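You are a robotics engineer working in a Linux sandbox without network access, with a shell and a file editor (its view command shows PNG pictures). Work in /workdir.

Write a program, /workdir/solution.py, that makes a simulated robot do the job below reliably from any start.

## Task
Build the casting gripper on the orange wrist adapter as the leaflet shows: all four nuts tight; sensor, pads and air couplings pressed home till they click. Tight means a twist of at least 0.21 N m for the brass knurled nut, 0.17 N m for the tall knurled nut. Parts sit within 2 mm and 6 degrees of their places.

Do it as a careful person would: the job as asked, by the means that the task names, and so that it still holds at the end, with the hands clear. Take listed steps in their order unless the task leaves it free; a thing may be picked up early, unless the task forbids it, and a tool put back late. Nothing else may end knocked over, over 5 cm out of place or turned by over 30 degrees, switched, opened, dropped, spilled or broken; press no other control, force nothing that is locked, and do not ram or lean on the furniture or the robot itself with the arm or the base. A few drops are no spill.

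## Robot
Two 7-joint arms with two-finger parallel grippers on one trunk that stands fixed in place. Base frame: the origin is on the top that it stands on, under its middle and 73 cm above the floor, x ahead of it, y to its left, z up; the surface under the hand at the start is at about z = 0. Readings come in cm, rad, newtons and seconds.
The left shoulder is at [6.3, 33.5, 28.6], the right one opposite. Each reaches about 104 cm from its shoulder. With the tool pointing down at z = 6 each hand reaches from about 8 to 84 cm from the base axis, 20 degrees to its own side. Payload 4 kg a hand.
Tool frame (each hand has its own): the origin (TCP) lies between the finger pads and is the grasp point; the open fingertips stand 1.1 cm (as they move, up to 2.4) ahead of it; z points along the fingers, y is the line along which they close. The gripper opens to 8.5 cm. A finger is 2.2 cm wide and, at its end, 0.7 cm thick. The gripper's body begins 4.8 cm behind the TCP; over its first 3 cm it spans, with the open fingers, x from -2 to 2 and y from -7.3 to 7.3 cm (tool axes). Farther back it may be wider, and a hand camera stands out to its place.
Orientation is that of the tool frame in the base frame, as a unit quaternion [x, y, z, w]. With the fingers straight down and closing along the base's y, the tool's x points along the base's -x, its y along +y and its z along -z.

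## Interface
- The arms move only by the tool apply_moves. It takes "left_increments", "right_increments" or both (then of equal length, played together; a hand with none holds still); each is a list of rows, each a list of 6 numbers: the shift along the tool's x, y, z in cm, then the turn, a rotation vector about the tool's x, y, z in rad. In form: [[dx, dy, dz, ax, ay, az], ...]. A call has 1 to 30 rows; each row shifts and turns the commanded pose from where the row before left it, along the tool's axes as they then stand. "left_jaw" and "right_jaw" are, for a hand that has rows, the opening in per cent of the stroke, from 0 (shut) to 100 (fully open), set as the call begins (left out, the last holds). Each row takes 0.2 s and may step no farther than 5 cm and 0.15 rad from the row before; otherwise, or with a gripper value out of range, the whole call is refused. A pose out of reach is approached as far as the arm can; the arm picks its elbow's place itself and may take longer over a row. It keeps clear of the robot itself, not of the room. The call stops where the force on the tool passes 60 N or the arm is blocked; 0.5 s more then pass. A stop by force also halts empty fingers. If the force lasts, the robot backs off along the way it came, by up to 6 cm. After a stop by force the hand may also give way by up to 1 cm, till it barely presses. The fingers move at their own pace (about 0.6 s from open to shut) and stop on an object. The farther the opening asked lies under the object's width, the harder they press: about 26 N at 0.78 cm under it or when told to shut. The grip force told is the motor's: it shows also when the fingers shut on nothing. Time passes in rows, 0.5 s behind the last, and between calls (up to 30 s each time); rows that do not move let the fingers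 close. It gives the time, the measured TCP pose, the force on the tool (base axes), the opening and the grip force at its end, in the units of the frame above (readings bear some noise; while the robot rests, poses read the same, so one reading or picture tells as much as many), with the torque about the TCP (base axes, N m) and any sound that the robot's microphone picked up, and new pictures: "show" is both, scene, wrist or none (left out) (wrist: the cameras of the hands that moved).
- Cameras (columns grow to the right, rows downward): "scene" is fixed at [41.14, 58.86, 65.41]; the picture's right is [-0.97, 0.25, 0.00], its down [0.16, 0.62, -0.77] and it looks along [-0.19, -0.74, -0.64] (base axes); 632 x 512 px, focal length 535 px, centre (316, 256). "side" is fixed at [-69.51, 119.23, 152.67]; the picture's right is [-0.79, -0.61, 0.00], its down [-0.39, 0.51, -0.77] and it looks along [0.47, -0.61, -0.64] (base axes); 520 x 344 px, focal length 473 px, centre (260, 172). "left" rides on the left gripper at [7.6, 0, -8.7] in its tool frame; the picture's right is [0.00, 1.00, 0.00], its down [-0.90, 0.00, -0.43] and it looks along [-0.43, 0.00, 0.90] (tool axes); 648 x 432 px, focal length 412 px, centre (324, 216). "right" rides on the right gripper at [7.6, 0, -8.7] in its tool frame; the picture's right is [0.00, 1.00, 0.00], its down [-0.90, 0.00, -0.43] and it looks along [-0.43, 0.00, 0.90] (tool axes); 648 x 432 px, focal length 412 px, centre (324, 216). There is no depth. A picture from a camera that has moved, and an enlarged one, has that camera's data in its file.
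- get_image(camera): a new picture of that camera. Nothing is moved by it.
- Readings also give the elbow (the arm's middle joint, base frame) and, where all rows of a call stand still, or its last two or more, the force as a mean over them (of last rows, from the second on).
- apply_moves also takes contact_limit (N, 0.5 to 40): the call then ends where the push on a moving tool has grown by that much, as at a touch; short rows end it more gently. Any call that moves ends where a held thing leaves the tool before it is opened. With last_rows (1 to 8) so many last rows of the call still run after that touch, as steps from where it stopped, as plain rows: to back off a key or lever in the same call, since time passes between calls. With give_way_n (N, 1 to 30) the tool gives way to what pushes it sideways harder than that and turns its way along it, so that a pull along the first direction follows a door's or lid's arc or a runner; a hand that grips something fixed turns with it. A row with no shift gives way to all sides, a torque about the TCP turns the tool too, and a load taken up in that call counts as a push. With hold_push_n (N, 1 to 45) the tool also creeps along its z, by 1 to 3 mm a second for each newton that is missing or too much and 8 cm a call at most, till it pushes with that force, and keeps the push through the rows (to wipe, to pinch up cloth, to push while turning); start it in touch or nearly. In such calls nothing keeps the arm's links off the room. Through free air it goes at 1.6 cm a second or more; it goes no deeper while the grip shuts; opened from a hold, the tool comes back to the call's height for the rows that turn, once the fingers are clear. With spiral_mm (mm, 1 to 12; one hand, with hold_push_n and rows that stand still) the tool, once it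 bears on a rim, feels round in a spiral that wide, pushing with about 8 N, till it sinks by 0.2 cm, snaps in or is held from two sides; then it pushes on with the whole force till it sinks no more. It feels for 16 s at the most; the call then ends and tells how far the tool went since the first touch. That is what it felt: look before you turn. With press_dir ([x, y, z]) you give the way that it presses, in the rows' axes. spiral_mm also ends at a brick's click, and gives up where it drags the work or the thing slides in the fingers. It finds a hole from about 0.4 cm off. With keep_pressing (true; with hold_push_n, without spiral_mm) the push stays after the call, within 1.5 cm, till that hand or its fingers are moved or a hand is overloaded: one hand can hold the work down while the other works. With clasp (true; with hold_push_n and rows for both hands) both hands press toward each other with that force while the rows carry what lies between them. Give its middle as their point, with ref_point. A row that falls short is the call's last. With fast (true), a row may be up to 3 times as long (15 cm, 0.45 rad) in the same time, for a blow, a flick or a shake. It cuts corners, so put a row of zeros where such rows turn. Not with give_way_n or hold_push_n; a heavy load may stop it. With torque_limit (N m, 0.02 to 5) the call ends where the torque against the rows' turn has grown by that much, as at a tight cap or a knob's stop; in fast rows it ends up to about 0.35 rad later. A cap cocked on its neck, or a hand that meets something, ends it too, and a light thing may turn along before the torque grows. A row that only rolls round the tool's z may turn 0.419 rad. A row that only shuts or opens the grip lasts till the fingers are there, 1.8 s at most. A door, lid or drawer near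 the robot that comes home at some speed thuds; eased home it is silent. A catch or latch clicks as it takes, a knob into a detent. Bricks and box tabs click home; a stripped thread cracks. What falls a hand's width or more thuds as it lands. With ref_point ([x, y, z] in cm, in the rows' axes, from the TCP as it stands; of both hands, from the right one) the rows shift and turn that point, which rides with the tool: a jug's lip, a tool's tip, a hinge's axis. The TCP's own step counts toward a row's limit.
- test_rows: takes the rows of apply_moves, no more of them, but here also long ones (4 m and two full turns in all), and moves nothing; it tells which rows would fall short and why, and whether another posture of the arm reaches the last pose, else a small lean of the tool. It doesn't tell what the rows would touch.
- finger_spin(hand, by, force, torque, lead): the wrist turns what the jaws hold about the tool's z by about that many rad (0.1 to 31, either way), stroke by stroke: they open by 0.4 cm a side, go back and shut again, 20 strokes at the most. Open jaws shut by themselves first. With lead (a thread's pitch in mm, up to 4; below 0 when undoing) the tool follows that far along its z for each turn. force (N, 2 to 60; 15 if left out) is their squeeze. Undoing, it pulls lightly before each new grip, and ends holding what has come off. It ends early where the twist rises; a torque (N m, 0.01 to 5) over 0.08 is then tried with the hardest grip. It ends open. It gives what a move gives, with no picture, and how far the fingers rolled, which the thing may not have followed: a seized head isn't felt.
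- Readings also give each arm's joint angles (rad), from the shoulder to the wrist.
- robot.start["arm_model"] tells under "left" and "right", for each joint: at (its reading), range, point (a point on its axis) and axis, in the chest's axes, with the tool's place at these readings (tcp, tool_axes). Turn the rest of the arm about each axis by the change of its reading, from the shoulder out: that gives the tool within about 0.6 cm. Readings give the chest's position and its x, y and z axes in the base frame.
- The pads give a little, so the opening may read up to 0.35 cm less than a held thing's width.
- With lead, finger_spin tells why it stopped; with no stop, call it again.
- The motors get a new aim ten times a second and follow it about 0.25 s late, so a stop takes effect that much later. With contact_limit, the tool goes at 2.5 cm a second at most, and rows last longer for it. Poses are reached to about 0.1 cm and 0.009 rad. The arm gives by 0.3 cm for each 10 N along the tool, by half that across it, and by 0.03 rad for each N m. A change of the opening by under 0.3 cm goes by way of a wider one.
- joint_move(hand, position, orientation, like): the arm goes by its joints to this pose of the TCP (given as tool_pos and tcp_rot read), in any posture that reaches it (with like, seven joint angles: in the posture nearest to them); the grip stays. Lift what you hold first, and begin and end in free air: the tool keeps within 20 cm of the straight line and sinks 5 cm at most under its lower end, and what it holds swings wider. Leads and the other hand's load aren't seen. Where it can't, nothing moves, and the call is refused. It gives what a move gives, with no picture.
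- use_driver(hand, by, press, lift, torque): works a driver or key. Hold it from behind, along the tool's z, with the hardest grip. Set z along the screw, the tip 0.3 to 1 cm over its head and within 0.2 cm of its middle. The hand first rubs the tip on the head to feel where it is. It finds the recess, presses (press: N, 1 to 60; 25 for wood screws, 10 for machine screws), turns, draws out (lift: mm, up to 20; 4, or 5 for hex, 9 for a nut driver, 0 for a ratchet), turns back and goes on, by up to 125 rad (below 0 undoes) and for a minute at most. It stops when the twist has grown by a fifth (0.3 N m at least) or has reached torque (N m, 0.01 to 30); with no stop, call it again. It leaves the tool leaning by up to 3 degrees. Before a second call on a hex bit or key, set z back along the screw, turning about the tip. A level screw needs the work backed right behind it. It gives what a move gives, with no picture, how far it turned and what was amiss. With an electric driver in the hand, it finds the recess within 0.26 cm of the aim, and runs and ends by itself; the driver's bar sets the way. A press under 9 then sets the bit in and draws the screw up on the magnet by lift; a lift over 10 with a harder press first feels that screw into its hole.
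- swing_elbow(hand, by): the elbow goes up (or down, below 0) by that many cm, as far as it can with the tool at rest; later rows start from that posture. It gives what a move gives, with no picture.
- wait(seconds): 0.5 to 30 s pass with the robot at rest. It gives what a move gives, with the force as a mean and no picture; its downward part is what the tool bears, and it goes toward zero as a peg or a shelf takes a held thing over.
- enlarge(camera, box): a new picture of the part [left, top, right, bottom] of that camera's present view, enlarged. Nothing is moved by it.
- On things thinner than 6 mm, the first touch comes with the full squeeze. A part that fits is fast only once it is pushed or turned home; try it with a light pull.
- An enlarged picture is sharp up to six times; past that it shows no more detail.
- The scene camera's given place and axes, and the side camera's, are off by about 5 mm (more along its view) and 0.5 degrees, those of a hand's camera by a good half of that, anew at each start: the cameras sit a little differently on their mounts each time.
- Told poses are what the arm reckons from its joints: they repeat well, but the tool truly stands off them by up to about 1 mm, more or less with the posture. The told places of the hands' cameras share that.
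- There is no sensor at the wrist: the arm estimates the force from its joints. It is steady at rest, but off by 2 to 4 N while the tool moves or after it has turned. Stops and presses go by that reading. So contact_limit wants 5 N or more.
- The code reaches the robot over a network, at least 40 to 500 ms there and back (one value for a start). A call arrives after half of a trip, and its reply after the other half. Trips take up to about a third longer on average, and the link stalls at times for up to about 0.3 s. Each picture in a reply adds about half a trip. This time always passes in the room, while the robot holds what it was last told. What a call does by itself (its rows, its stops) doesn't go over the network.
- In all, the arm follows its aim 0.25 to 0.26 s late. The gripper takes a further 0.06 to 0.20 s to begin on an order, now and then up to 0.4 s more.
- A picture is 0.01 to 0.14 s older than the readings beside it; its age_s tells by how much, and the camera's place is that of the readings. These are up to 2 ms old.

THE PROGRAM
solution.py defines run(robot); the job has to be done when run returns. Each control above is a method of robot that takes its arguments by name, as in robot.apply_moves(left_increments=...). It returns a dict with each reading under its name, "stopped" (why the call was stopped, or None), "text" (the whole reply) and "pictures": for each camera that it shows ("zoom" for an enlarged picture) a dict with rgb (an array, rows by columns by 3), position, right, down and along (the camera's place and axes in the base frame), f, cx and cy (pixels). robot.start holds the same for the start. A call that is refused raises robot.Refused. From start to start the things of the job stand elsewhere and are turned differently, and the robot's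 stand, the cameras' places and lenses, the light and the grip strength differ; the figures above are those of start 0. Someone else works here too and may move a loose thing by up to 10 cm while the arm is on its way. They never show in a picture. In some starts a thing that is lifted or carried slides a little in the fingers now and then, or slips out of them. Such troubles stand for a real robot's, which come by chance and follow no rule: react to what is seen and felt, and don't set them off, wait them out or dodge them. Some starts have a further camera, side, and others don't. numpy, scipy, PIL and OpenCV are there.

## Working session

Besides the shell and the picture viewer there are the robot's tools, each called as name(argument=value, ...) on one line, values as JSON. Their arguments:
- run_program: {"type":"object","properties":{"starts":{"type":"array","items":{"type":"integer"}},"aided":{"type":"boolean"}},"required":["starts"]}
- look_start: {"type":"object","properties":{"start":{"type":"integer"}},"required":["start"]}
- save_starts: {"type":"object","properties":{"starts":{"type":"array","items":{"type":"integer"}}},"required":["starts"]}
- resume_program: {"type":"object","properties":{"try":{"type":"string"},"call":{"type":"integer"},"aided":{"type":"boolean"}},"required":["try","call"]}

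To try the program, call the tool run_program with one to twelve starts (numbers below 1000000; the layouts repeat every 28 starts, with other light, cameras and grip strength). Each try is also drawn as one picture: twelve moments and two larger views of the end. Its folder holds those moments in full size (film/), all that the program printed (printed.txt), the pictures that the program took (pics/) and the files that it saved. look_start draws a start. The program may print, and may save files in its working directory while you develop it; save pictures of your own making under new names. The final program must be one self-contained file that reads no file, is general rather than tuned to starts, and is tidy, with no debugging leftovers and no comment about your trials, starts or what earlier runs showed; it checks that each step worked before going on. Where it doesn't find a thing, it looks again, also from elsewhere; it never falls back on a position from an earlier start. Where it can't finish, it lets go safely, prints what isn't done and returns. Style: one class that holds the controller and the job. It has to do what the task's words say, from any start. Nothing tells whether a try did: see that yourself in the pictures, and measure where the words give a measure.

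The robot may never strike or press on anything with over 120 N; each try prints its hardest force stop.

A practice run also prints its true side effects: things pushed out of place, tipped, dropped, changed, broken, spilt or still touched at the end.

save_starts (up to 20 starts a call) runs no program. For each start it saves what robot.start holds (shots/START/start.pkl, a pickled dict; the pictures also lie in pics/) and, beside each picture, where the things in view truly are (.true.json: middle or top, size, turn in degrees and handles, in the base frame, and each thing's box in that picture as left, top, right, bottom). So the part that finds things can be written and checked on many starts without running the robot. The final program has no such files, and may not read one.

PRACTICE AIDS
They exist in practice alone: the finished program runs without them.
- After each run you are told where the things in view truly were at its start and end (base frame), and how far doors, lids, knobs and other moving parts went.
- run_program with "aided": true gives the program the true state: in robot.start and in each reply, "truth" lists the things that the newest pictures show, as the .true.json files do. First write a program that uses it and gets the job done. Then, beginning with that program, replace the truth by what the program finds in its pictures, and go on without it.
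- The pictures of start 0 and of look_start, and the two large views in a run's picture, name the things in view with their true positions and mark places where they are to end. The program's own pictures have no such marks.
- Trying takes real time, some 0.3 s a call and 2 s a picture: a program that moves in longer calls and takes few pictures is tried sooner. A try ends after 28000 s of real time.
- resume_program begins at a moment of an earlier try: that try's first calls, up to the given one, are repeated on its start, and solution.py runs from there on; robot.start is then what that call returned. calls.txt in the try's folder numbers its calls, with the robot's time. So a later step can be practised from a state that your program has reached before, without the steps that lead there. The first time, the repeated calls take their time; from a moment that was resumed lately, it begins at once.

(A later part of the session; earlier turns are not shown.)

```bash
cd /workdir/dev; cat p4_space.py p5_find.py
```

```text
# ---------------------------------------------------------------- free space

CAMERA = pose((7.63, 0, -8.68), axes_from((-0.43, 0, 0.903), EY))
WIDE_OPEN = 8.5
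FAR = 6.0
SELF_GAP = 1.5


def fingertip(opening):
    """How far the fingertips stand ahead of the TCP."""
    return np.sqrt(5.7 ** 2 - (opening / 2 - 0.6) ** 2) - 3.3


def balls(start, end, radius, count):
    """A row of balls: (x, y, z, radius) for each."""
    return np.column_stack([np.linspace(start, end, count), np.full(count, radius)])


@functools.lru_cache(maxsize=None)
def hand_balls(opening):
    """Balls that fill the hand, in the tool frame; all but the fingers' have a margin added."""
    y, z = opening / 2, fingertip(opening)
    knuckle = np.array([0, 6.1 - 0.05 * (4.25 - y) ** 2, -8.3 + 0.42 * (4.25 - y)])
    finger = np.vstack([*(balls((x, y + 0.35, z - 0.35), (x, y + 0.35, z - 3.4), 0.36, 6) for x in (-0.76, 0, 0.76)),
                        balls((0, y + 0.8, z - 1.35), (0, y + 0.8, z - 3.3), 0.78, 4),
                        *(balls((x, y + 2.1, z - 4.6), knuckle + x * EX, 1.1, 4) for x in (-0.5, 0.5)),
                        *(balls((x, y + 0.7, z - 4.6), (x, 1.4, -8), 1.0, 4) for x in (-1.1, 1.1))])
    return np.vstack([finger, finger * [1, -1, 1, 1], balls((0, -1.6, -7.3), (0, 1.6, -7.3), 2.7, 3),
                      balls((0, 0, -11.5), (0, 0, -27), 5.0, 5), balls((8.1, -0.6, -9.5), (8.1, 0.6, -9.5), 2.6, 2),
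                      balls((-4.3, 0, -9.2), (-4.3, 0, -11.2), 2.7, 2), balls((6.3, -3.2, -15.7), (6.3, 3.2, -15.7), 2.9, 3)])


@functools.lru_cache(maxsize=None)
def finger_screen(opening):
    """The fingers as they block the hand camera's view, in the tool frame."""
    y, z = opening / 2, fingertip(opening)
    return make_shape(*(block((-x, x), sorted((side * (y + near), side * (y + far))), (z - back, z - front), "hand")
                        for side in (1, -1) for x, near, far, back, front in
                        ((1.2, -0.05, 0.8, 4, -0.1), (1.0, 0.5, 1.75, 4, 0.5), (2.1, -0.4, 4.2, 9, 3.4))), spacing=4)


def placed(frames, group):
    """The balls of a group for each of the frames that carry it."""
    frames = np.asarray(frames)
    centres = group[:, :3] @ frames[:, :3, :3].transpose(0, 2, 1) + frames[:, None, :3, 3]
    return np.dstack([centres, np.broadcast_to(group[:, 3], centres.shape[:2])])


def link_balls(arm, joints):
    """Balls along the upper arm and the forearm, six each, for rows of joint angles."""
    shoulder, elbow, wrist = forward(arm, joints)[1][:, 1::2].transpose(1, 0, 2)
    centres = np.concatenate([np.linspace(shoulder, elbow, 7)[1:], np.linspace(elbow, wrist, 7)[1:]]).transpose(1, 0, 2)
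    radii = [5.5, 5.5, 5.5, 5.5, 6.0, 6.8, 6.0, 5.0, 5.0, 5.0, 5.3, 5.8]
    return np.dstack([centres, np.broadcast_to(radii, centres.shape[:2])])


def column_balls(arm):
    """The part of an arm that stays where it is."""
    return np.vstack([balls(arm.shoulder * [1, 1, 0], arm.shoulder - 9 * EZ, 5.2, 7), [[*arm.shoulder, 7.0]]])


MAST = np.vstack([balls((0, 0, 1), (0, 0, 5), 5.2, 3), balls((0, 0, 10), (-12, 0, 70), 2.4, 25),
                  *(balls((-10, y, 9.4), (6, y, 9.4), 1.9, 9) for y in (-1.4, 1.4))])


def gap_to_balls(groups, others):
    """For each group of balls, how far it stays from the others."""
    distances = cdist(groups[..., :3].reshape(-1, 3), others[:, :3]) - others[:, 3]
    return (distances.min(axis=1).reshape(groups.shape[:2]) - groups[..., 3]).min(axis=1)


def gap_to_things(groups, things):
    """For each group of balls, how far it stays from the things; FAR at the most."""
    centres, radii = groups[..., :3].reshape(-1, 3), groups[..., 3].ravel()
    gaps = np.full(len(centres), FAR)
    low, high = (centres - radii[:, None]).min(axis=0) - FAR, (centres + radii[:, None]).max(axis=0) + FAR
    for thing in things:
        middle = carry(thing.frame, thing.shape.middle)
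        if np.linalg.norm(middle - np.clip(middle, low, high)) > thing.shape.radius:
            continue
        points = local(thing.frame, centres)
        near = np.flatnonzero(np.maximum(thing.shape.low - points, points - thing.shape.high).max(axis=1) - radii < gaps)
        for solid in thing.shape.solids:
            gaps[near] = np.minimum(gaps[near], solid_distance(solid, points[near]) - radii[near])
    return gaps.reshape(groups.shape[:2]).min(axis=1)


def thing(shape, frame, kind=None):
    return Record(shape=shape, frame=frame, kind=kind)


def viewpoint(target, azimuth, elevation, distance):
    """The tool pose whose camera sees the target clear of the fingers, looking toward azimuth and down by elevation."""
    along = heading(azimuth) * np.cos(elevation) - EZ * np.sin(elevation)
    eye = pose(target - distance * along, axes_from(along, heading(azimuth + np.pi / 2)) @ turn(-0.175 * EX))
    return eye @ inverse(CAMERA)


def raised(frame, level):
    return shifted(frame, max(0.0, level - frame[2, 3]) * EZ)


# ---------------------------------------------------------------- finding things

HUES = {"red": (10, 42), "orange": (42, 66), "brass": (66, 105), "blue": (-140, -90)}


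def colour_mask(view, colour, least=0.3):
    tones = view.tones - np.median(view.tones[::4, ::4], axis=(0, 1))
    hue = np.degrees(np.arctan2(tones[..., 2], tones[..., 1]))
    return (hue > HUES[colour][0]) & (hue < HUES[colour][1]) & (np.hypot(tones[..., 1], tones[..., 2]) > least)


def orange_place(views):
    """The place on the table that most looks like the orange plate, or None."""
    grid = np.dstack(np.meshgrid(np.arange(10.0, 55), np.arange(-100.0, 100), [1.0], indexing="ij"))
    votes = sum(sample(colour_mask(view, "orange").astype(np.float32), project(view, grid)[0]) for view in views)
    votes = cv2.blur(np.minimum(votes, 2) ** 2, (17, 17))
    return grid.reshape(-1, 3)[votes.argmax()] if votes.max() > 0.1 else None


def blob_pixels(view, colour, least_area):
    _, _, stats, centres = cv2.connectedComponentsWithStats(colour_mask(view, colour).astype(np.uint8))
    return centres[1:][stats[1:, cv2.CC_STAT_AREA] >= least_area]


def find_adapter(view):
    """The adapter's pose, from its red and blue ports and its edges, or None."""
    best = (0.3, None)
    reds, blues = (on_level(view, blob_pixels(view, colour, 40), BAR) for colour in ("red", "blue"))
    for red, blue in itertools.product(reds, blues):
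        if abs(np.linalg.norm(blue - red) - 2 * PORT[1]) < 0.8:
            frame = pose((red + blue) / 2, axes_from(EZ, np.cross(blue - red, EZ))) @ pose((-PORT[0], 0, -BAR))
            frame = fit(ADAPTER, frame, [view], (0.8, 0.6, 0.4, 0.3, 0.2, 0.15), (1, 1, 0.5, 1e-3, 1e-3, 0.2))
            best = max(best, (np.divide(*agreement(ADAPTER, frame, [view], 0.2)), frame), key=lambda pair: pair[0])
    return best[1]


STATIONS = (-42, -28, -14, 0, 14, 28, 42)
CELL = 0.25
PLAN = np.dstack(np.meshgrid(np.arange(-34, 26, CELL), np.arange(-56, 56, CELL), [0.0], indexing="ij"))
FLOORS = ("board", "table")


def is_floor(solid):
    return solid.colour == "board" or solid is ADAPTER.solids[0]


def unexplained(view, things):
    """A mask of what the view shows beside the robot and the things; boards and plate hide only their edges."""
    mask = np.ones(view.rgb.shape[:2], np.uint8)
    for item in [*view.screens, *things]:
        for solid in item.shape.solids:
            pixels, depth = project(view, np.maximum(carry(item.frame, solid.rim), [-np.inf, -np.inf, 0]))
            pixels = pixels[depth > 1.5].round().astype(np.int32)
            if len(pixels) > 2 and not is_floor(solid):
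                cv2.fillConvexPoly(mask, cv2.convexHull(pixels), 0)
            elif len(pixels) > 2:
                drawn = drawn_edges(view, item.shape, item.frame)
                run = drawn.normals[:, ::-1] * [1, -1] * (0.6 * drawn.lengths * view.f / drawn.depth)[:, None]
                cv2.polylines(mask, list(np.stack([drawn.pixels - run, drawn.pixels + run], 1).round().astype(np.int32)), False, 0)
    pixels, depth = project(view, view.robot[:, :3])
    for pixel, radius in zip(pixels[depth > 8], (view.robot[:, 3] * view.f * np.linalg.norm(view.robot[:, :3] - view.camera[:3, 3], axis=1) / depth ** 2)[depth > 8]):
        cv2.circle(mask, pixel.round().astype(int).tolist(), int(radius), 0, -1)
    grow = int(2 + 0.15 * view.f / view.camera[2, 3])
    return cv2.erode(mask, cv2.getStructuringElement(cv2.MORPH_ELLIPSE, (2 * grow + 1,) * 2)).astype(np.float32)


def from_above(views, masks, images, points, blur):
    """What the images show at the points of a plan, averaged over the views where the masks allow."""
    pixels = [project(view, points)[0] for view in views]
    total = sum(sample(image * mask, p) for image, mask, p in zip(images, masks, pixels))
    count = sum(sample(mask, p) for mask, p in zip(masks, pixels))
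    return cv2.GaussianBlur(total, (0, 0), blur / CELL) / (cv2.GaussianBlur(count, (0, 0), blur / CELL) + 0.3)


def best_rectangle(plan, points, allowed, size, yaws):
    """The pose of the rectangle that stands out most from what lies around it in a plan."""
    reach = np.arange(-int(np.hypot(*size) / 2 / CELL) - 8, int(np.hypot(*size) / 2 / CELL) + 9) * CELL
    around, best = np.dstack(np.meshgrid(reach, reach, [0.0], indexing="ij")), (0, None)
    for yaw in yaws:
        gap = (np.abs(around @ turn(yaw * EZ))[..., :2] - np.divide(size, 2)).max(axis=2)
        kernel = -np.sign(gap) * (np.abs(gap) < 1.5)
        scores = cv2.filter2D(plan, -1, (kernel / (kernel > 0).sum()).astype(np.float32)) * allowed
        best = max(best, (scores.max(), pose(points.reshape(-1, 3)[scores.argmax()] * [1, 1, 0], turn(yaw * EZ))), key=lambda pair: pair[0])
    return best[1]


def paleness(view):
    tone = view.tones[..., 0]
    return np.clip(tone - np.percentile(tone[::4, ::4], 45), 0, 0.4)


def business(view):
    layer = view.layers[0]
    return layer.power / (layer.power + 6 * layer.faint ** 2)


LEVEL = (1, 1, 1e-3, 1e-4, 1e-4, 0.2)


def find_furniture(views, adapter):
    """The two parts boards and the leaflet."""
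    masks, images = [unexplained(view, [adapter]) for view in views], [paleness(view) for view in views]
    ground = carry(adapter.frame, PLAN)
    plan = from_above(views, masks, images, ground + 1.5 * EZ, 0.3)
    boards = []
    for side in (-1, 1):
        frame = best_rectangle(plan, ground, (PLAN[..., 0] < 6) & (np.abs(PLAN[..., 1] - 27 * side) < 13), (24, 15), np.arange(0, np.pi, 0.07))
        boards.append(thing(BOARD, fit(BOARD, frame, views, (0.9, 0.6, 0.4, 0.25, 0.15), LEVEL, [adapter]), "board"))
    plan = from_above(views, masks, images, ground, 0.3)
    frame = best_rectangle(plan, ground, (PLAN[..., 0] > 11) & (np.abs(PLAN[..., 1]) < 28), (5, 42), np.arange(-0.4, 0.4, 0.03))
    frame = fit(LEAFLET_FACE, frame @ pose((-2.5, 0, 0), LEAFLET_LEAN), views, (0.9, 0.6, 0.4, 0.25, 0.15), LEVEL, [adapter])
    return boards, thing(LEAFLET, frame, "leaflet")


def ground_level(points, things):
    """The height of the table, board or plate under each point."""
    level = np.zeros(np.shape(points)[:-1])
    for item in things:
        for solid in filter(is_floor, item.shape.solids):
            inside = solid_gap(solid, local(item.frame, points) * [1, 1, 0] + 0.5 * EZ) < 0
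            level = np.where(inside, solid.high[2], level)
    return level


def peaks(plan, points, least):
    tops = (plan >= cv2.dilate(plan, np.ones((13, 13)))) & (plan > least)
    order = np.argsort(-plan[tops])
    return list(zip(plan[tops][order], points[tops][order]))


def busy_spots(views, things, adapter, images=business):
    """Places where the views show something that the things don't account for, the clearest first."""
    ground = carry(adapter.frame, PLAN)
    points = ground + (ground_level(ground, things) + 1.3)[..., None] * EZ
    plan = from_above(views, [unexplained(view, things) for view in views], [images(view) for view in views], points, 1.0)
    return peaks(plan * (ground[..., 0] > -2), points, 0.03)
```

```bash
cd /workdir/dev; cat p5b_identify.py p6_motion.py p7_survey.py
```

```text
TILTS = {"ring": (0, 30, 90), "brass nut": (0, 25, 53, 90, 180), "sensor": (0, 25, 87, 180), "tall nut": (0, 25, 80, 180),
         "pad": (0, 30, 90, 128, 180), "blue coupling": (0, 25, 87, 180), "red coupling": (0, 25, 87, 180)}
LEANS = {"finger": [(0, 0), (0, -10), (0, 10), (0, -22), (0, 22), (20, 0), (-20, 0), (90, 0), (-90, 0), (0, -90), (0, -70), (0, -115), (180, 38)],
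         "body": [(0, 0), (2, 0), (90, 0), (-90, 0), (160, 0), (-160, 0)]}
COLOURS = {"ring": "brass", "brass nut": "brass", "sensor": "yellow", "tall nut": "black", "pad": "white", "finger": "metal",
           "body": "blue", "blue coupling": "blue", "red coupling": "red"}


def attitudes(kind):
    """The ways that a part can stand, lie or lean, as axes."""
    leans = LEANS.get(kind) or [(0, tilt) for tilt in TILTS[kind]]
    for roll, pitch in np.radians(leans):
        count = 24 if kind == "finger" else 48 if kind == "body" else 1 + int(23 * np.sin(pitch))
        for yaw in np.arange(count) * 2 * np.pi / count:
            yield turn(yaw * EZ) @ turn(pitch * EY) @ turn(roll * EX)


def has_colour(view, colour):
    if colour in ("brass", "yellow", "red", "blue"):
        return colour_mask(view, "brass" if colour == "yellow" else colour, 0.22)
    tones = view.tones - np.median(view.tones[::4, ::4], axis=(0, 1))
    grey = np.hypot(tones[..., 1], tones[..., 2]) < 0.22
    dark = view.tones[..., 0] < np.log(25 + 48)
    return grey & (dark if colour == "black" else ~dark if colour == "white" else True)


def colour_share(view, part, things):
    """How much of the part's main colour shows where it should."""
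    mask = np.zeros(view.rgb.shape[:2], np.uint8)
    for solid in sorted(part.shape.solids, key=lambda s: s.colour != COLOURS[part.kind]):
        hull = cv2.convexHull(project(view, carry(part.frame, solid.rim))[0].round().astype(np.int32))
        cv2.fillConvexPoly(mask, hull, int(solid.colour == COLOURS[part.kind]))
    pixels = np.argwhere(mask)[:, ::-1]
    pixels = pixels[::len(pixels) // 150 + 1]
    if not len(pixels):
        return 0.5
    points = on_level(view, pixels, carry(part.frame, part.shape.middle)[2])
    shown = ~np.any([hidden(t.shape, local(t.frame, points), local(t.frame, view.camera[:3, 3])) for t in view.screens + things], axis=0)
    return (has_colour(view, COLOURS[part.kind])[pixels[shown, 1], pixels[shown, 0]].sum() + 2) / (shown.sum() + 4)


WAYS = doubled(np.array([heading(a)[:2] for a in np.arange(8) * np.pi / 8]))


def ridge_windows(layer, free, reach):
    """For each direction and pixel, how clearly edges of that direction show within reach around the pixel."""
    maps, free = [], cv2.resize(free, layer.power.shape[::-1])
    for way in WAYS:
        power = np.sqrt(layer.power) * np.maximum(unit(layer.edges) @ way, 0)
        ridge = np.maximum(power - 1.15 * cv2.GaussianBlur(power, (0, 0), 1.6), 0) ** 2
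        clear = cv2.blur(cv2.dilate(ridge / (ridge + 0.5 * layer.faint ** 2), np.ones((3, 3))), (3, 3))
        maps.append(np.pad(clear * free + 0.25 * (1 - free), reach, constant_values=0.22))
    return np.lib.stride_tricks.sliding_window_view(np.array(maps, np.float32), (2 * reach + 1,) * 2, axis=(1, 2))


def resting(view, pixel, kind, axes, things):
    """A part in this attitude, with its middle seen at the pixel, at each height where something could bear it."""
    shape = SHAPES[kind]
    points, last = (shape.points - shape.middle) @ axes.T, -np.inf
    for level in (0, PLATE, BOARD.high[2]):
        middle = on_level(view, pixel, level - points[:, 2].min())
        heights = middle[2] + points[:, 2] - ground_level(middle + points * [0.8, 0.8, 1], things)
        if -0.7 < heights.min() < 0.9 and middle[2] - heights.min() > last + 0.4:
            last = middle[2] - heights.min()
            yield thing(shape, pose(on_level(view, pixel, last) - axes @ shape.middle, axes), kind)


def guesses(view, spot, kinds, things, radius):
    """For each kind whose colour shows near the spot, a few poses in which its edges meet those of the view."""
    (pixel, depth), free = project(view, spot), unexplained(view, things)
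    layer = layer_for(view, view.f / depth / 9)
    reach = int(radius * view.f / depth / layer.scale)
    windows = ridge_windows(layer, free, reach)[..., ::2, ::2]
    near = free * (np.linalg.norm(np.dstack(np.indices(free.shape)[::-1]) - pixel, axis=2) < reach * layer.scale)
    for kind in kinds:
        if np.sum(near * has_colour(view, COLOURS[kind])) * (depth / view.f) ** 2 < 0.25:
            continue
        shape, found = SHAPES[kind], []
        for axes in attitudes(kind):
            drawn = drawn_edges(view, shape, pose(spot - axes @ shape.middle, axes))
            some = slice(None, None, len(drawn.points) // 90 + 1)
            x, y = (drawn.pixels[some] / layer.scale).astype(int).T
            way = np.argmax(doubled(drawn.normals[some]) @ WAYS.T, axis=1)
            scores = np.tensordot(drawn.lengths[some], windows[way, y, x] - 0.25, 1) * some.step
            shift = np.array(np.unravel_index(scores.argmax(), scores.shape))[::-1] * 2 - reach
            found.append((scores.max(), pixel + shift * layer.scale, axes))
        found.sort(key=lambda guess: -guess[0])
        for _, at, axes in found[:4] + [guess for guess in found if guess[2][2, 2] > 0.99999][:1]:
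            yield from (part for part in resting(view, at, kind, axes, things) if colour_share(view, part, []) > 0.3)


def gap_below(part, things):
    points = carry(part.frame, part.shape.points)
    return np.min(points[:, 2] - ground_level(points, things))


def middle_of(item):
    return carry(item.frame, item.shape.middle)


def tilt_of(item):
    return angle(item.frame[:3, 2], EZ)


def nearby(part, things, gap=4.0):
    return [t for t in things if gap_to_things(np.array([[[*middle_of(part), part.shape.radius]]]), [t])[0] < gap]


def is_level(part):
    return abs(part.frame[2, 2]) > 0.99999


def judged(part, close, far, things):
    """The part fitted to close and far views, with a score for how well they bear it out; a level part stays level."""
    screens, level = nearby(part, things), is_level(part)
    frame = fit(part.shape, part.frame, close + far, (0.5, 0.4, 0.3, 0.3, 0.2, 0.2, 0.12, 0.12),
                (0.6, 0.6, 0.01, 1e-5, 1e-5, 0.3) if level else (0.6, 0.6, 0.6, 0.3, 0.3, 0.3), screens)
    part = thing(part.shape, frame, part.kind)
    evidence = [np.dot(agreement(part.shape, frame, views, reach, screens), (1, -0.3)) / max(len(views), 1)
                for views, reach in ((close, 0.12), (far, 0.15))]
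    part.colour = np.mean([colour_share(view, part, screens) for view in close])
    part.score = sum(evidence) + 1.5 * level - 20 * max(0, 0.7 - part.colour) - 5 * max(0, abs(gap_below(part, things)) - 0.3)
    return part


def alike(a, b):
    axis = angle(a.frame[:3, 2], b.frame[:3, 2])
    return (a.kind == b.kind and np.linalg.norm(middle_of(a) - middle_of(b)) < 0.7
            and (min(axis, np.pi - axis) if a.kind == "ring" else axis) < 0.45)


def showing(views, place, things, count):
    """The views that show a place best."""
    clear = [v for v in views if in_picture(v, project(v, place)[0], 15) and not any(
        hidden(t.shape, local(t.frame, place[None]), local(t.frame, v.camera[:3, 3]))[0] for t in v.screens + things)]
    return sorted(clear, key=lambda v: project(v, place)[1] / v.f)[:count]


def ranked(parts, close, far, things):
    """The distinct ones among guessed parts, fitted and scored, the likeliest first."""
    parts = sorted((judged(part, close, far, things) for part in parts), key=lambda part: -part.score)
    return [part for k, part in enumerate(parts) if not any(alike(part, better) and is_level(part) == is_level(better) for better in parts[:k])][:5]


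class CastingGripperJob:
    """The controller of both arms, and the job that they do. A step that goes wrong raises a RuntimeError."""

    def __init__(self, robot):
        self.robot, self.readings = robot, dict(robot.start)
        self.arms = {hand: read_arm(robot.start, hand) for hand in HANDS}
        self.errors = {hand: Record(mount=np.eye(4), offset=np.zeros(3), biases=[np.zeros(3)]) for hand in HANDS}
        self.aims = {hand: self.told(hand) for hand in HANDS}
        self.openings = dict.fromkeys(HANDS, WIDE_OPEN)
        self.held = dict.fromkeys(HANDS)
        self.random = np.random.default_rng(0)
        self.sounds = ""
        self.adapter = None
        self.room, self.boards, self.loose, self.fitted = [thing(TABLE, pose())], [], [], []

    # ------------------------------------------------------------ readings and controls

    def call(self, control, **arguments):
        reply = getattr(self.robot, control)(**arguments)
        self.readings.update(reply)
        self.sounds += str(reply.get("heard", ""))
        return reply

    def told(self, hand):
        return pose(self.readings[f"{hand}_tool_pos"], Rotation.from_quat(self.readings[f"{hand}_tcp_rot"]).as_matrix())

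    def correction(self, hand):
        return self.errors[hand].offset + np.median(self.errors[hand].biases, axis=0)

    def tool(self, hand):
        return shifted(self.told(hand), self.correction(hand))

    def aim(self, hand):
        return shifted(self.aims[hand], self.correction(hand))

    def joints(self, hand):
        return np.array(self.readings[f"{hand}_joint angles"])

    def width(self, hand):
        return self.readings[f"{hand}_grip_width"]

    def play(self, hand, path, opening=None, **options):
        """Leads the tool along a path of poses; tells why it was stopped, if it was."""
        path = [shifted(step, -self.correction(hand)) for step in path]
        if opening is not None:
            self.openings[hand] = opening
            options[f"{hand}_jaw"] = float(np.clip(opening / WIDE_OPEN * 100, 0, 100))
        stopped = None
        while path and not stopped:
            rows, self.aims[hand], path = rows_along(self.aims[hand], path[:30]), path[:30][-1], path[30:]
            stopped = self.call("apply_moves", **{f"{hand}_increments": rows}, **options)["stopped"]
        if stopped:
            self.aims[hand] = self.told(hand)
        return stopped

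    def move(self, hand, goal, opening=None, step=4.8, **options):
        return self.play(hand, line(self.aim(hand), goal, step), opening, **options)

    def look(self, hand, target=None, span=None):
        """A view from a hand's camera; with a target, enlarged to show span cm around it."""
        picture = None
        if target is not None:
            x, y, depth = local(self.tool(hand) @ CAMERA, target)
            whole = self.robot.start["pictures"][hand]
            size = np.array([whole["cx"], whole["cy"]])
            half = size * max(span * whole["f"] / max(depth, 1) / size[1], 1 / 3)
            if half[1] < 0.85 * size[1]:
                middle = np.clip(size + np.array([x, y]) * whole["f"] / max(depth, 1), half, 2 * size - half)
                picture = self.call("enlarge", camera=hand, box=[int(v) for v in (*middle - half, *middle + half)])["pictures"]["zoom"]
        view = make_view(picture or self.call("get_image", camera=hand)["pictures"][hand], hand, self.errors[hand])
        self.errors[hand].biases.append((view.told @ inverse(CAMERA))[:3, 3] - self.told(hand)[:3, 3])
        view.tool = shifted(view.told @ inverse(CAMERA), self.errors[hand].offset)
        view.screens = [thing(finger_screen(round(max(self.width(hand), 0), 1)), view.tool)]
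        return view

    # ------------------------------------------------------------ moving through free space

    def things(self, without=None):
        return [t for t in self.room + self.boards + self.fitted + self.loose if t is not without]

    def moving_balls(self, hand, tools, joints, opening):
        """The hand's balls with those of what it holds, and the arm's balls."""
        group, part = hand_balls(round(opening, 1)), self.held[hand]
        if part:
            points = part.shape.points[::len(part.shape.points) // 50 + 1]
            group = np.vstack([group, np.column_stack([carry(part.in_hand, points), np.full(len(points), 0.2)])])
        return placed(tools, group), link_balls(self.arms[hand], joints)

    def arm_balls(self, hand, joints):
        joints = np.atleast_2d(joints)
        return np.hstack(self.moving_balls(hand, forward(self.arms[hand], joints)[0], joints, self.openings[hand]))

    def clearance(self, hand, tools, joints, opening, things):
        """For each pose, how far the hand and its arm stay from the things and from the robot's standing parts."""
        palm, links = self.moving_balls(hand, tools, joints, opening)
        standing = np.vstack([MAST, column_balls(self.arms[OTHER[hand]])])
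        return np.min([gap_to_things(palm, things), gap_to_things(links, things) - 0.5,
                       gap_to_balls(np.hstack([palm, links]), standing) - SELF_GAP,
                       gap_to_balls(palm, column_balls(self.arms[hand])) - SELF_GAP], axis=0)

    def usable(self, hand, tools, opening=WIDE_OPEN, gap=2.0):
        """Which of the poses the hand can take with room to spare, and its joint angles there."""
        tools = np.array(tools)
        joints, room = postures(self.arms[hand], tools)
        good = room > 0.1
        if good.any():
            good[good] = self.clearance(hand, tools[good], joints[good], opening, self.things()) > gap
        return good, joints

    def effort(self, hand, joints):
        """About how many seconds the arm needs to get to these joint angles."""
        return np.abs((joints - self.joints(hand)) * [2, 2, 1, 1.5, 1, 1, 1]).max(axis=-1) / 0.7

    def ways(self, hand, goal):
        """Paths to a goal, from the straight and low ones to detours."""
        arm, here = self.arms[hand], self.aim(hand)
        lowest = min(here[2, 3], goal[2, 3])
        for level in [lowest] + [z for z in (13, 17, 22, 28, 35) if z > lowest + 2]:
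            rise, arrival = line(here, raised(here, level)), raised(goal, level)
            (last,), room = postures(arm, [arrival])
            if room[0] > 0:
                across = sweep(arm, follow(arm, self.joints(hand), rise)[0][-1], last)[:-1]
                yield through([here] + rise * int(level > here[2, 3]) + across + [arrival] + [goal] * int(level > goal[2, 3]))
        first, last = self.joints(hand), postures(arm, [goal])[0][0]
        for _ in range(25):
            via = (first + last) / 2 + self.random.normal([0, -0.2, 0, 0, 0, 0, 0], [0.3, 0.2, 0, 0.3, 0.2, 0.3, 0.3])
            yield through([here] + sweep(arm, first, via) + sweep(arm, via, last)[:-1] + [goal])

    def route(self, hand, goal, opening):
        """A path to the goal that keeps clear of everything, or None."""
        arm, best = self.arms[hand], (-np.inf, None)
        other = self.arm_balls(OTHER[hand], self.joints(OTHER[hand]))[0]
        for path in self.ways(hand, goal):
            joints, miss = follow(arm, self.joints(hand), path)
            if miss > 2e-3 or joint_room(arm, joints[1:]).min() < min(0.03, joint_room(arm, joints[0])):
                continue
            joints = np.insert(joints, range(1, len(joints)), (joints[1:] + joints[:-1]) / 2, axis=0)
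            tools = forward(arm, joints)[0]
            gaps = np.minimum(self.clearance(hand, tools, joints, opening, self.things()),
                              gap_to_balls(self.arm_balls(hand, joints), other) - SELF_GAP)
            ramps = [gaps[end] - 0.15 + 0.1 * np.linalg.norm(tools[:, :3, 3] - tools[end, :3, 3], axis=1) for end in (0, -1)]
            slack = np.min(gaps - np.minimum(2.0, np.minimum(*ramps)))
            if slack >= 0:
                return path
            if gaps.min() > min(0.8, gaps[0] - 0.15, gaps[-1] - 0.15) and slack > best[0]:
                best = slack, path
        return best[1]

    def make_way(self, hand, swept):
        """Takes an arm to a place of rest, well away from the swept balls."""
        arm = self.arms[hand]
        side = np.sign(arm.shoulder[1])
        rests = [pose(arm.shoulder + reach * heading(side * a) + up * EZ, axes_from(-EZ, heading(side * a + roll)))
                 for a in np.arange(-0.3, 1.8, 0.3) for reach, up in ((30, 3), (20, 10), (13, 20)) for roll in (-1.2, 0, 1.2)]
        good, joints = self.usable(hand, rests, gap=3.0)
        worth = np.minimum(gap_to_balls(self.arm_balls(hand, joints), swept), 25) - self.effort(hand, joints)
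        for index in sorted(np.flatnonzero(good), key=lambda i: -worth[i])[:8]:
            path = self.route(hand, rests[index], self.openings[hand])
            if path:
                self.play(hand, path)
                return

    def set_posture(self, hand):
        """Lifts the hand into free air and brings the arm into the elbow-up posture there."""
        here = raised(self.tool(hand), 36)
        self.move(hand, here)
        bearing = np.arctan2(*(here[:3, 3] - self.arms[hand].shoulder)[1::-1])
        rests = [pose(np.minimum(here[:3, 3], [38, np.inf, 40]), axes_from(-EZ, heading(bearing + roll))) for roll in (-1.5, 0, 1.5)]
        joints, room = postures(self.arms[hand], rests)
        best = np.argmin(np.abs(joints - self.joints(hand)).max(axis=1) + 10 * (room < 0))
        self.call("joint_move", hand=hand, position=rests[best][:3, 3].tolist(), like=joints[best].tolist(),
                  orientation=Rotation.from_matrix(rests[best][:3, :3]).as_quat().tolist())
        self.aims[hand] = rests[best]

    def travel(self, hand, goal, opening=None):
        """Takes the hand to a goal through free air; the other arm makes way if need be."""
        other, width = OTHER[hand], self.openings[hand] if opening is None else opening
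        width = self.width(hand) if self.held[hand] else width
        swept = self.arm_balls(hand, np.linspace(self.joints(hand), postures(self.arms[hand], [goal])[0][0], 8)).reshape(-1, 4)
        if gap_to_balls(self.arm_balls(other, self.joints(other)), swept)[0] < 7:
            self.make_way(other, swept)
        for attempt in range(3):
            path = self.route(hand, goal, width)
            if not path:
                if attempt:
                    break
                self.set_posture(hand)
                continue
            stopped = self.play(hand, path, opening)
            if stopped:
                raise RuntimeError(f"the {hand} hand was stopped on its way: {stopped}")
            distance, twist = apart(self.tool(hand), goal)
            if distance < 0.4 and twist < 0.03:
                return
            self.aims[hand] = self.told(hand)
        raise RuntimeError(f"the {hand} hand finds no way to {goal[:3, 3].round()}")

    def go_and_look(self, hands, viewpoints, target=None, span=None):
        """A view from the handiest usable viewpoint, or None; viewpoints are pairs of a pose and a cost in seconds."""
        options = []
        for hand in hands:
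            good, joints = self.usable(hand, [tool for tool, _ in viewpoints])
            options += [(viewpoints[i][1] + self.effort(hand, joints[i]), hand, i) for i in np.flatnonzero(good)]
        for _, hand, index in sorted(options)[:3]:
            try:
                self.travel(hand, viewpoints[index][0], WIDE_OPEN)
            except RuntimeError:
                continue
            return self.look(hand, target, span)
        return None

    # ------------------------------------------------------------ learning where things are

    def locate_adapter(self):
        between = np.mean([self.tool(hand)[1, 3] for hand in HANDS])
        seen = orange_place([make_view(picture) for picture in self.robot.start["pictures"].values()])
        for place in [seen] * (seen is not None) + [np.array([33, between + y, 0]) for y in (0, 20, -20, 40)]:
            place = np.array([np.clip(place[0], 28, 36), place[1], 0])
            view = self.go_and_look(HANDS, [(viewpoint(place, a, 1.5, 46), 0) for a in np.arange(8) * np.pi / 4])
            frame = view and find_adapter(view)
            if frame is not None:
                self.adapter = thing(ADAPTER, pose(frame[:3, 3] * [1, 1, 0], axes_from(EZ, frame[:3, 0])))
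                self.fitted.append(self.adapter)
                corner = pose(self.adapter.frame[:3, 3])
                self.room += [thing(WALLS, corner), thing(LEAFLET_ZONE, corner @ pose((11, 0, 0), LEAFLET_LEAN), "leaflet")]
                return view
        raise RuntimeError("the adapter is nowhere to be seen")

    def adapter_views(self, hand):
        """Close views of the adapter, with the camera on three sides of the hand."""
        target = carry(self.adapter.frame, (-1, 0, BAR))
        inward = np.arctan2(*(self.arms[hand].shoulder - target)[1::-1])
        sides = sorted((-1.5, 0, 1.5), key=lambda side: side * np.sign(-self.joints(hand)[6]))
        views = [self.go_and_look([hand], [(viewpoint(target, inward + side + a, elevation, distance),
                                            10 * abs(a) + 6 * abs(elevation - 1.2) + distance / 2)
                                           for a in (0, -0.4, 0.4) for elevation in (1.0, 1.2, 1.5, 1.9, 2.2)
                                           for distance in (20, 25, 32, 42)]) for side in sides]
        return list(filter(None, views))

    def overhead_view(self, hands, x, y, distance):
        """A view straight down on a place given in the adapter's frame."""
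        target = carry(self.adapter.frame, (x, y, 0))
        return self.go_and_look(hands, [(viewpoint(target, a + b, elevation, distance), 12 * abs(b) + 12 * abs(elevation - 1.5))
                                        for a in (-np.pi / 2, np.pi / 2) for b in (0, -0.4, 0.4) for elevation in (1.2, 1.5, 1.8)])

    def survey(self):
        for hand in HANDS:
            self.set_posture(hand)
        views = [self.locate_adapter()]
        for hand in (views[0].hand, OTHER[views[0].hand]):
            views += self.adapter_views(hand)
            stations = [y for y in STATIONS if (self.adapter.frame[1, 3] * 1.3 + y > 0) == (hand == "left")]
            views += filter(None, (self.overhead_view([hand], -7, y, 45) for y in stations[::1 if hand == "left" else -1]))
        self.adapter.frame = calibrate(ADAPTER, self.adapter.frame, views, self.errors,
                                       (0.8, 0.7, 0.6, 0.5, 0.4, 0.3, 0.3, 0.2, 0.2, 0.15, 0.1, 0.1, 0.07, 0.07))
        return views
```

```bash
cd /workdir/dev; cat build.sh data.py devlib.py t_id.py fake.py c1.py; cat /tmp/a.py
```

```text
#!/bin/sh
# usage: build.sh part...   (concatenates dev parts into solution.py)
cd /workdir/dev; for p in "$@"; do cat $p.py; done > ../solution.py; python3 -m py_compile ../solution.py
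import glob,pickle,numpy as np
from types import SimpleNamespace as Record
NAMES={'centring ring':'ring','gripper body':'body','brass knurled nut':'brass nut','part sensor':'sensor','gripper finger':'finger','tall knurled nut':'tall nut','nylon finger pad':'pad','blue air coupling':'blue coupling','red air coupling':'red coupling'}
DIRS={int(d.split('start')[1])%28:d for p in ('009','010','011') for d in glob.glob(f'/workdir/runs/{p}_*')}
def layout(g,L):
    d=pickle.load(open(DIRS[L]+'/log.pkl','rb')); E={h:Record(**e) for h,e in d['errors'].items()}; V=[]; known=[]
    ROB=np.vstack([g['MAST']]+[g['column_balls'](g['read_arm'](d['start'],h)) for h in g['HANDS']])
    for e in d['log']:
        T=e['told']; v=g['make_view'](dict(rgb=e['rgb'],position=T[:3,3],right=T[:3,0],down=T[:3,1],along=T[:3,2],f=e['f'],cx=e['centre'][0]+.5,cy=e['centre'][1]+.5),e['hand'],E[e['hand']])
        v.tool=g['shifted'](v.told@g['inverse'](g['CAMERA']),E[e['hand']].offset); v.screens=[g['thing'](g['finger_screen'](round(e['width'],1)),v.tool)]
        v.robot=ROB; v.tag=e['tag']; v.joints=e['joints']; V.append(v)
        for t in e['truth']:
            if not any(k['name']==t['name'] and np.linalg.norm(np.subtract(k['centre'],t['centre']))<.5 for k in known): known.append(t)
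    for t in known: t['kind']=NAMES.get(t['name'])
    return Record(survey=[v for v in V if v.tag=='survey'],close=[v for v in V if v.tag!='survey'],truth=known,parts=[t for t in known if t['kind']],adapter=d['adapter'],errors=E,start=d['start'])
import pickle,sys,json,glob,time
import numpy as np, cv2
np.set_printoptions(precision=3,suppress=True,linewidth=160)
def load(*parts):
    g={}
    exec(compile(''.join(open(f'/workdir/dev/{p}.py').read() for p in parts),'/workdir/dev/_all.py','exec'),g)
    open('/workdir/dev/_all.py','w').write(''.join(open(f'/workdir/dev/{p}.py').read() for p in parts))
    return g
from sheet import sheet
def overlay(g,view,items,scale=1,img=None):
    im=cv2.resize(view.rgb,None,fx=scale,fy=scale,interpolation=cv2.INTER_CUBIC) if img is None else img
    im=np.ascontiguousarray(im)
    for shape,frame in items:
        d=g['drawn_edges'](view,shape,frame)
        for p in d.pixels: cv2.circle(im,tuple(((p+.5)*scale-.5).round().astype(int).tolist()),0 if scale<2 else 1,(0,255,0),-1)
    return im
def dimfit(g,build,dims,groups,reaches,free=None,slack=0.1):
    """groups: list of [frame, views, pose slack]; fits dims and poses"""
    from scipy.spatial import cKDTree
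    names=[k for k in dims if free is None or k in free]; d0=dict(dims)
    for reach in reaches:
        S=build(**dims); Sp=[build(**{**dims,k:dims[k]+1e-4}) for k in names]
        n=len(names); N=np.zeros((n+6*len(groups),)*2); b=np.zeros(len(N))
        N[:n,:n]=np.eye(n)/slack**2; b[:n]=[(d0[k]-dims[k])/slack**2 for k in names]
        for gi,(F,views,sl) in enumerate(groups):
            o=n+6*gi; N[o:o+6,o:o+6]+=np.diag(1/np.square(sl))
            for v in views:
                t=g['edge_terms'](v,S,F,reach)
                if not t: continue
                J=np.zeros((len(t.miss),len(N))); eye=g['local'](F,v.camera[:3,3])
                for i,s in enumerate(Sp):
                    P=g['carry'](F,np.vstack([s.points,g['outline_edges'](s,eye)[0]]))
                    dd,ix=cKDTree(P).query(t.points); J[:,i]=np.where(dd<1e-3,np.sum((P[ix]-t.points)*t.across,axis=1)/1e-4,0)
                J[:,o:o+6]=np.hstack([t.across,np.cross(t.points-F[:3,3],t.across)])
                N+=J.T@(J*t.weight[:,None]); b+=J.T@(t.miss*t.weight)
        x=np.linalg.solve(N,b)
        for i,k in enumerate(names): dims[k]+=x[i]
        for gi,gr in enumerate(groups): gr[0]=g['moved'](gr[0],x[n+6*gi:n+6*gi+6],gr[0][:3,3])
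    return dims
import os; os.environ['OMP_NUM_THREADS']=os.environ['OPENBLAS_NUM_THREADS']='1'
import sys; sys.path.insert(0,'/workdir/dev')
from devlib import *
from data import *
from multiprocessing import Pool
cv2.setNumThreads(1)
g=load('p0_head','p1_shapes','p2_parts','p3_vision','p4_space','p5_find','p5b_identify'); globals().update(g)
FU=pickle.load(open('/workdir/dev/furn.pkl','rb'))
def one(L):
    D=layout(g,L); A=thing(ADAPTER,D.adapter); things=[A,thing(BOARD,FU[L][0]),thing(BOARD,FU[L][1]),thing(LEAFLET,FU[L][2])]
    t=[t for t in D.parts if t['kind']=='body'][0]
    things.append(thing(SHAPES['body'],pose([*t['centre'][:2],0],turn(np.radians(t['yaw']-90)*EZ))))
    S=busy_spots(D.survey,things,A); R=[]
    for i,v in enumerate(D.close):
        t=v.tag; k=NAMES.get(t['name'])
        if k in(None,'body'): continue
        st,spot=min(S,key=lambda s:np.linalg.norm((s[1]-t['centre'])[:2])); t0=time.time()
        spot=spot if np.linalg.norm((spot-t['centre'])[:2])<2.8 else np.array(t['centre'])+[1,0,0]
        second=bool(R) and R[-1]['truth']==t
        close=D.close[i-second:i+1]
        P=ranked(list(guesses(v,spot,[k for k in SHAPES if k!='body'],things,3))+(P if second else []),close,showing(D.survey,spot,things,3),things)
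        def info(p): return dict(kind=p.kind,tilt=np.degrees(angle(p.frame[:3,2],EZ)),err=carry(p.frame,p.shape.middle)-t['centre'],score=p.score,colour=p.colour,frame=p.frame)
        R.append(dict(second=second,L=L,i=i,kind=k,truth=t,strength=st,dt=time.time()-t0,P=[info(p) for p in P]))
    return R
def good(r,p): 
    dt=abs(p['tilt']-r['truth']['tilt'])
    return p['kind']==r['kind'] and np.linalg.norm(p['err'])<.5 and (dt<10 or r['kind']=='ring' and dt>170)
def show(p): return '%s T%.0f e%s sc%.1f c%.2f'%(p['kind'],p['tilt'],p['err'].round(1),p['score'],p['colour'])
if __name__=='__main__':
    Ls=[int(a) for a in sys.argv[1:]] or range(28)
    R=sum(Pool(2).map(one,Ls,1),[]); pickle.dump(R,open('/tmp/id.pkl','wb'))
    for r in R:
        if not r['P'] or not good(r,r['P'][0]):
            gd=[p for p in r['P'] if good(r,p)]
            print(r['L'],r['i'],'2nd'*r['second'],r['kind'],r['truth']['tilt'],'->',r['P'] and show(r['P'][0]),'| right:',gd and show(gd[0]))
    print(len(R),'time',np.mean([r['dt'] for r in R]))
    for k in SHAPES:
        G=[r for r in R if r['kind']==k and r['P'] and good(r,r['P'][0])]
        if G: print(k,len(G),*[f+' '+str(np.percentile([r['P'][0][f] for r in G],[0,10,50]).round(2)) for f in('score','colour')],'spot',np.percentile([r['strength'] for r in G],[0,10]).round(2),'margin',np.percentile([r['P'][0]['score']-max([p['score'] for p in r['P'] if not good(r,p)]+[-9]) for r in G],[0,10]).round(1))
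# kinematic stand-in for the robot, for dry runs of the motion code
import pickle,numpy as np
from scipy.spatial.transform import Rotation
class Fake:
    class Refused(Exception): pass
    def __init__(s,g,start):
        s.g=g; s.start=pickle.load(open(f'/workdir/shots/{start}/start.pkl','rb')); s.arm={h:g['read_arm'](s.start,h) for h in g['HANDS']}
        s.q={h:np.array(s.start[h+'_joint angles']) for h in s.arm}; s.cmd={h:g['pose'](s.start[h+'_tool_pos'],Rotation.from_quat(s.start[h+'_tcp_rot']).as_matrix()) for h in s.arm}
        s.w={h:8.5 for h in s.arm}; s.t=0; s.log=[]; s.trace=[]
    def reply(s):
        r={'stopped':None,'text':'','t':s.t}
        for h in s.arm:
            T=s.g['forward'](s.arm[h],s.q[h][None])[0][0]
            r.update({h+'_tool_pos':T[:3,3].tolist(),h+'_tcp_rot':Rotation.from_matrix(T[:3,:3]).as_quat().tolist(),h+'_joint angles':s.q[h].tolist(),h+'_grip_width':s.w[h],h+'_ft_force':[0,0,0],h+'_torque':[0,0,0]})
        return r
    def apply_moves(s,**k):
        g=s.g
        for h in s.arm:
            rows=k.get(h+'_increments')
            if not rows: continue
            assert len(rows)<=30
            if h+'_jaw' in k: s.w[h]=k[h+'_jaw']*.085
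            for r in rows:
                assert np.linalg.norm(r[:3])<=5 and (np.linalg.norm(r[3:])<=.15 or np.linalg.norm(r[3:5])<1e-6),r
                s.cmd[h]=s.cmd[h]@g['pose'](r[:3],g['turn'](r[3:])); s.q[h]=np.clip(g['approach'](s.arm[h],s.q[h][None],s.cmd[h][None],3)[0][0],*s.arm[h].limit.T); s.trace.append((h,s.q[h]))
            s.t+=.2*len(rows)+.9; s.log.append((h,len(rows)))
        return s.reply()
    def joint_move(s,hand,position,orientation,like):
        s.t+=np.abs(s.q[hand]-like).max()/.35+1; s.q[hand]=np.array(like); s.cmd[hand]=s.g['pose'](position,Rotation.from_quat(orientation).as_matrix()); s.log.append((hand,'J')); return s.reply()
    def get_image(s,camera,box=None):
        C=s.g['forward'](s.arm[camera],s.q[camera][None])[0][0]@s.g['CAMERA']; r=s.reply()
        p=dict(rgb=np.zeros((43,64,3),np.uint8),position=C[:3,3],right=C[:3,0],down=C[:3,1],along=C[:3,2],f=412,cx=324,cy=216); r['pictures']={camera:p,'zoom':p}; s.log.append((camera,'P')); return r
    enlarge=get_image


def run(robot):
    import pickle, traceback
    J = CastingGripperJob(robot)
    LOG, tag, plain, known = [], ['survey'], J.look, []
    def look(hand, target=None, span=None):
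        v = plain(hand, target, span)
        LOG.append(dict(rgb=v.rgb, told=v.told, f=v.f, centre=v.centre, hand=hand, tcp=J.told(hand), width=J.width(hand),
                        truth=J.readings.get('truth'), tag=tag[0], t=J.readings['t'], joints=J.joints(hand)))
        for t in J.readings.get('truth') or []:
            if not any(k['name'] == t['name'] and np.linalg.norm(np.subtract(k['centre'], t['centre'])) < 0.5 for k in known):
                known.append(t)
        return v
    J.look = look
    try:
        J.survey()
        J.room.append(thing(make_shape(block((0, 70), (-110, 70), (0, 7), 'x'), spacing=9), pose()))
        parts = [t for t in known if any(w in t['name'] for w in ('centring', 'gripper', 'sensor', 'coupling', 'knurled nut', 'pad'))]
        side = 1 if LOG[-1]['hand'] == 'left' else -1
        for t in sorted(parts, key=lambda t: -side * t['centre'][1]):
            c = np.array(t['centre']); tag[0] = t
            span = 15 if 'body' in t['name'] else 5 if t['name'] == 'gripper finger' else 3.8
            dist = 36 if 'body' in t['name'] else 22
            last = None
            for k in range(1 + (t['tilt'] > 5)):
                az = [a for a in np.arange(12) * np.pi / 6 if last is None or angle(heading(a), last) > 1.1]
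                v = J.go_and_look(HANDS, [(viewpoint(c, a, e, dist + d), 6 * abs(e - 1.05) + d / 2) for a in az for e in (1.05, 1.3, 1.55) for d in (0, 6, 14)], c, span)
                if v is None:
                    print('no view', t['name'], c); break
                last = (c - v.camera[:3, 3]) * [1, 1, 0]
    except Exception:
        print(traceback.format_exc()[-600:])
    pickle.dump(dict(log=LOG, adapter=J.adapter and J.adapter.frame, errors={h: vars(J.errors[h]) for h in HANDS}, start=robot.start), open('log.pkl', 'wb'))
    print(len(LOG), J.readings['t'])
import sys; sys.path.insert(0,'dev'); sys.path.insert(0,'.')
from devlib import *
from fake import Fake
g=load('p0_head','p1_shapes','p2_parts','p3_vision','p4_space','p5_find','p6_motion','p7_survey'); globals().update(g)
for s in range(28):
    R=Fake(g,s); A=orange_place([make_view(p) for p in R.start['pictures'].values()])
    g['find_adapter']=lambda v:pose(A); g['calibrate']=lambda s,f,*a:f
    J=CastingGripperJob(R); t=time.time(); V=J.survey()
    print(s,A[:2],'t %.0f cpu %.1f'%(R.t,time.time()-t),''.join(v.hand[0] for v in V),' '.join(h[0]+str(n) for h,n in R.log if n!='P'),[round(float(np.abs(R.q[h][2])),1) for h in HANDS])
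```

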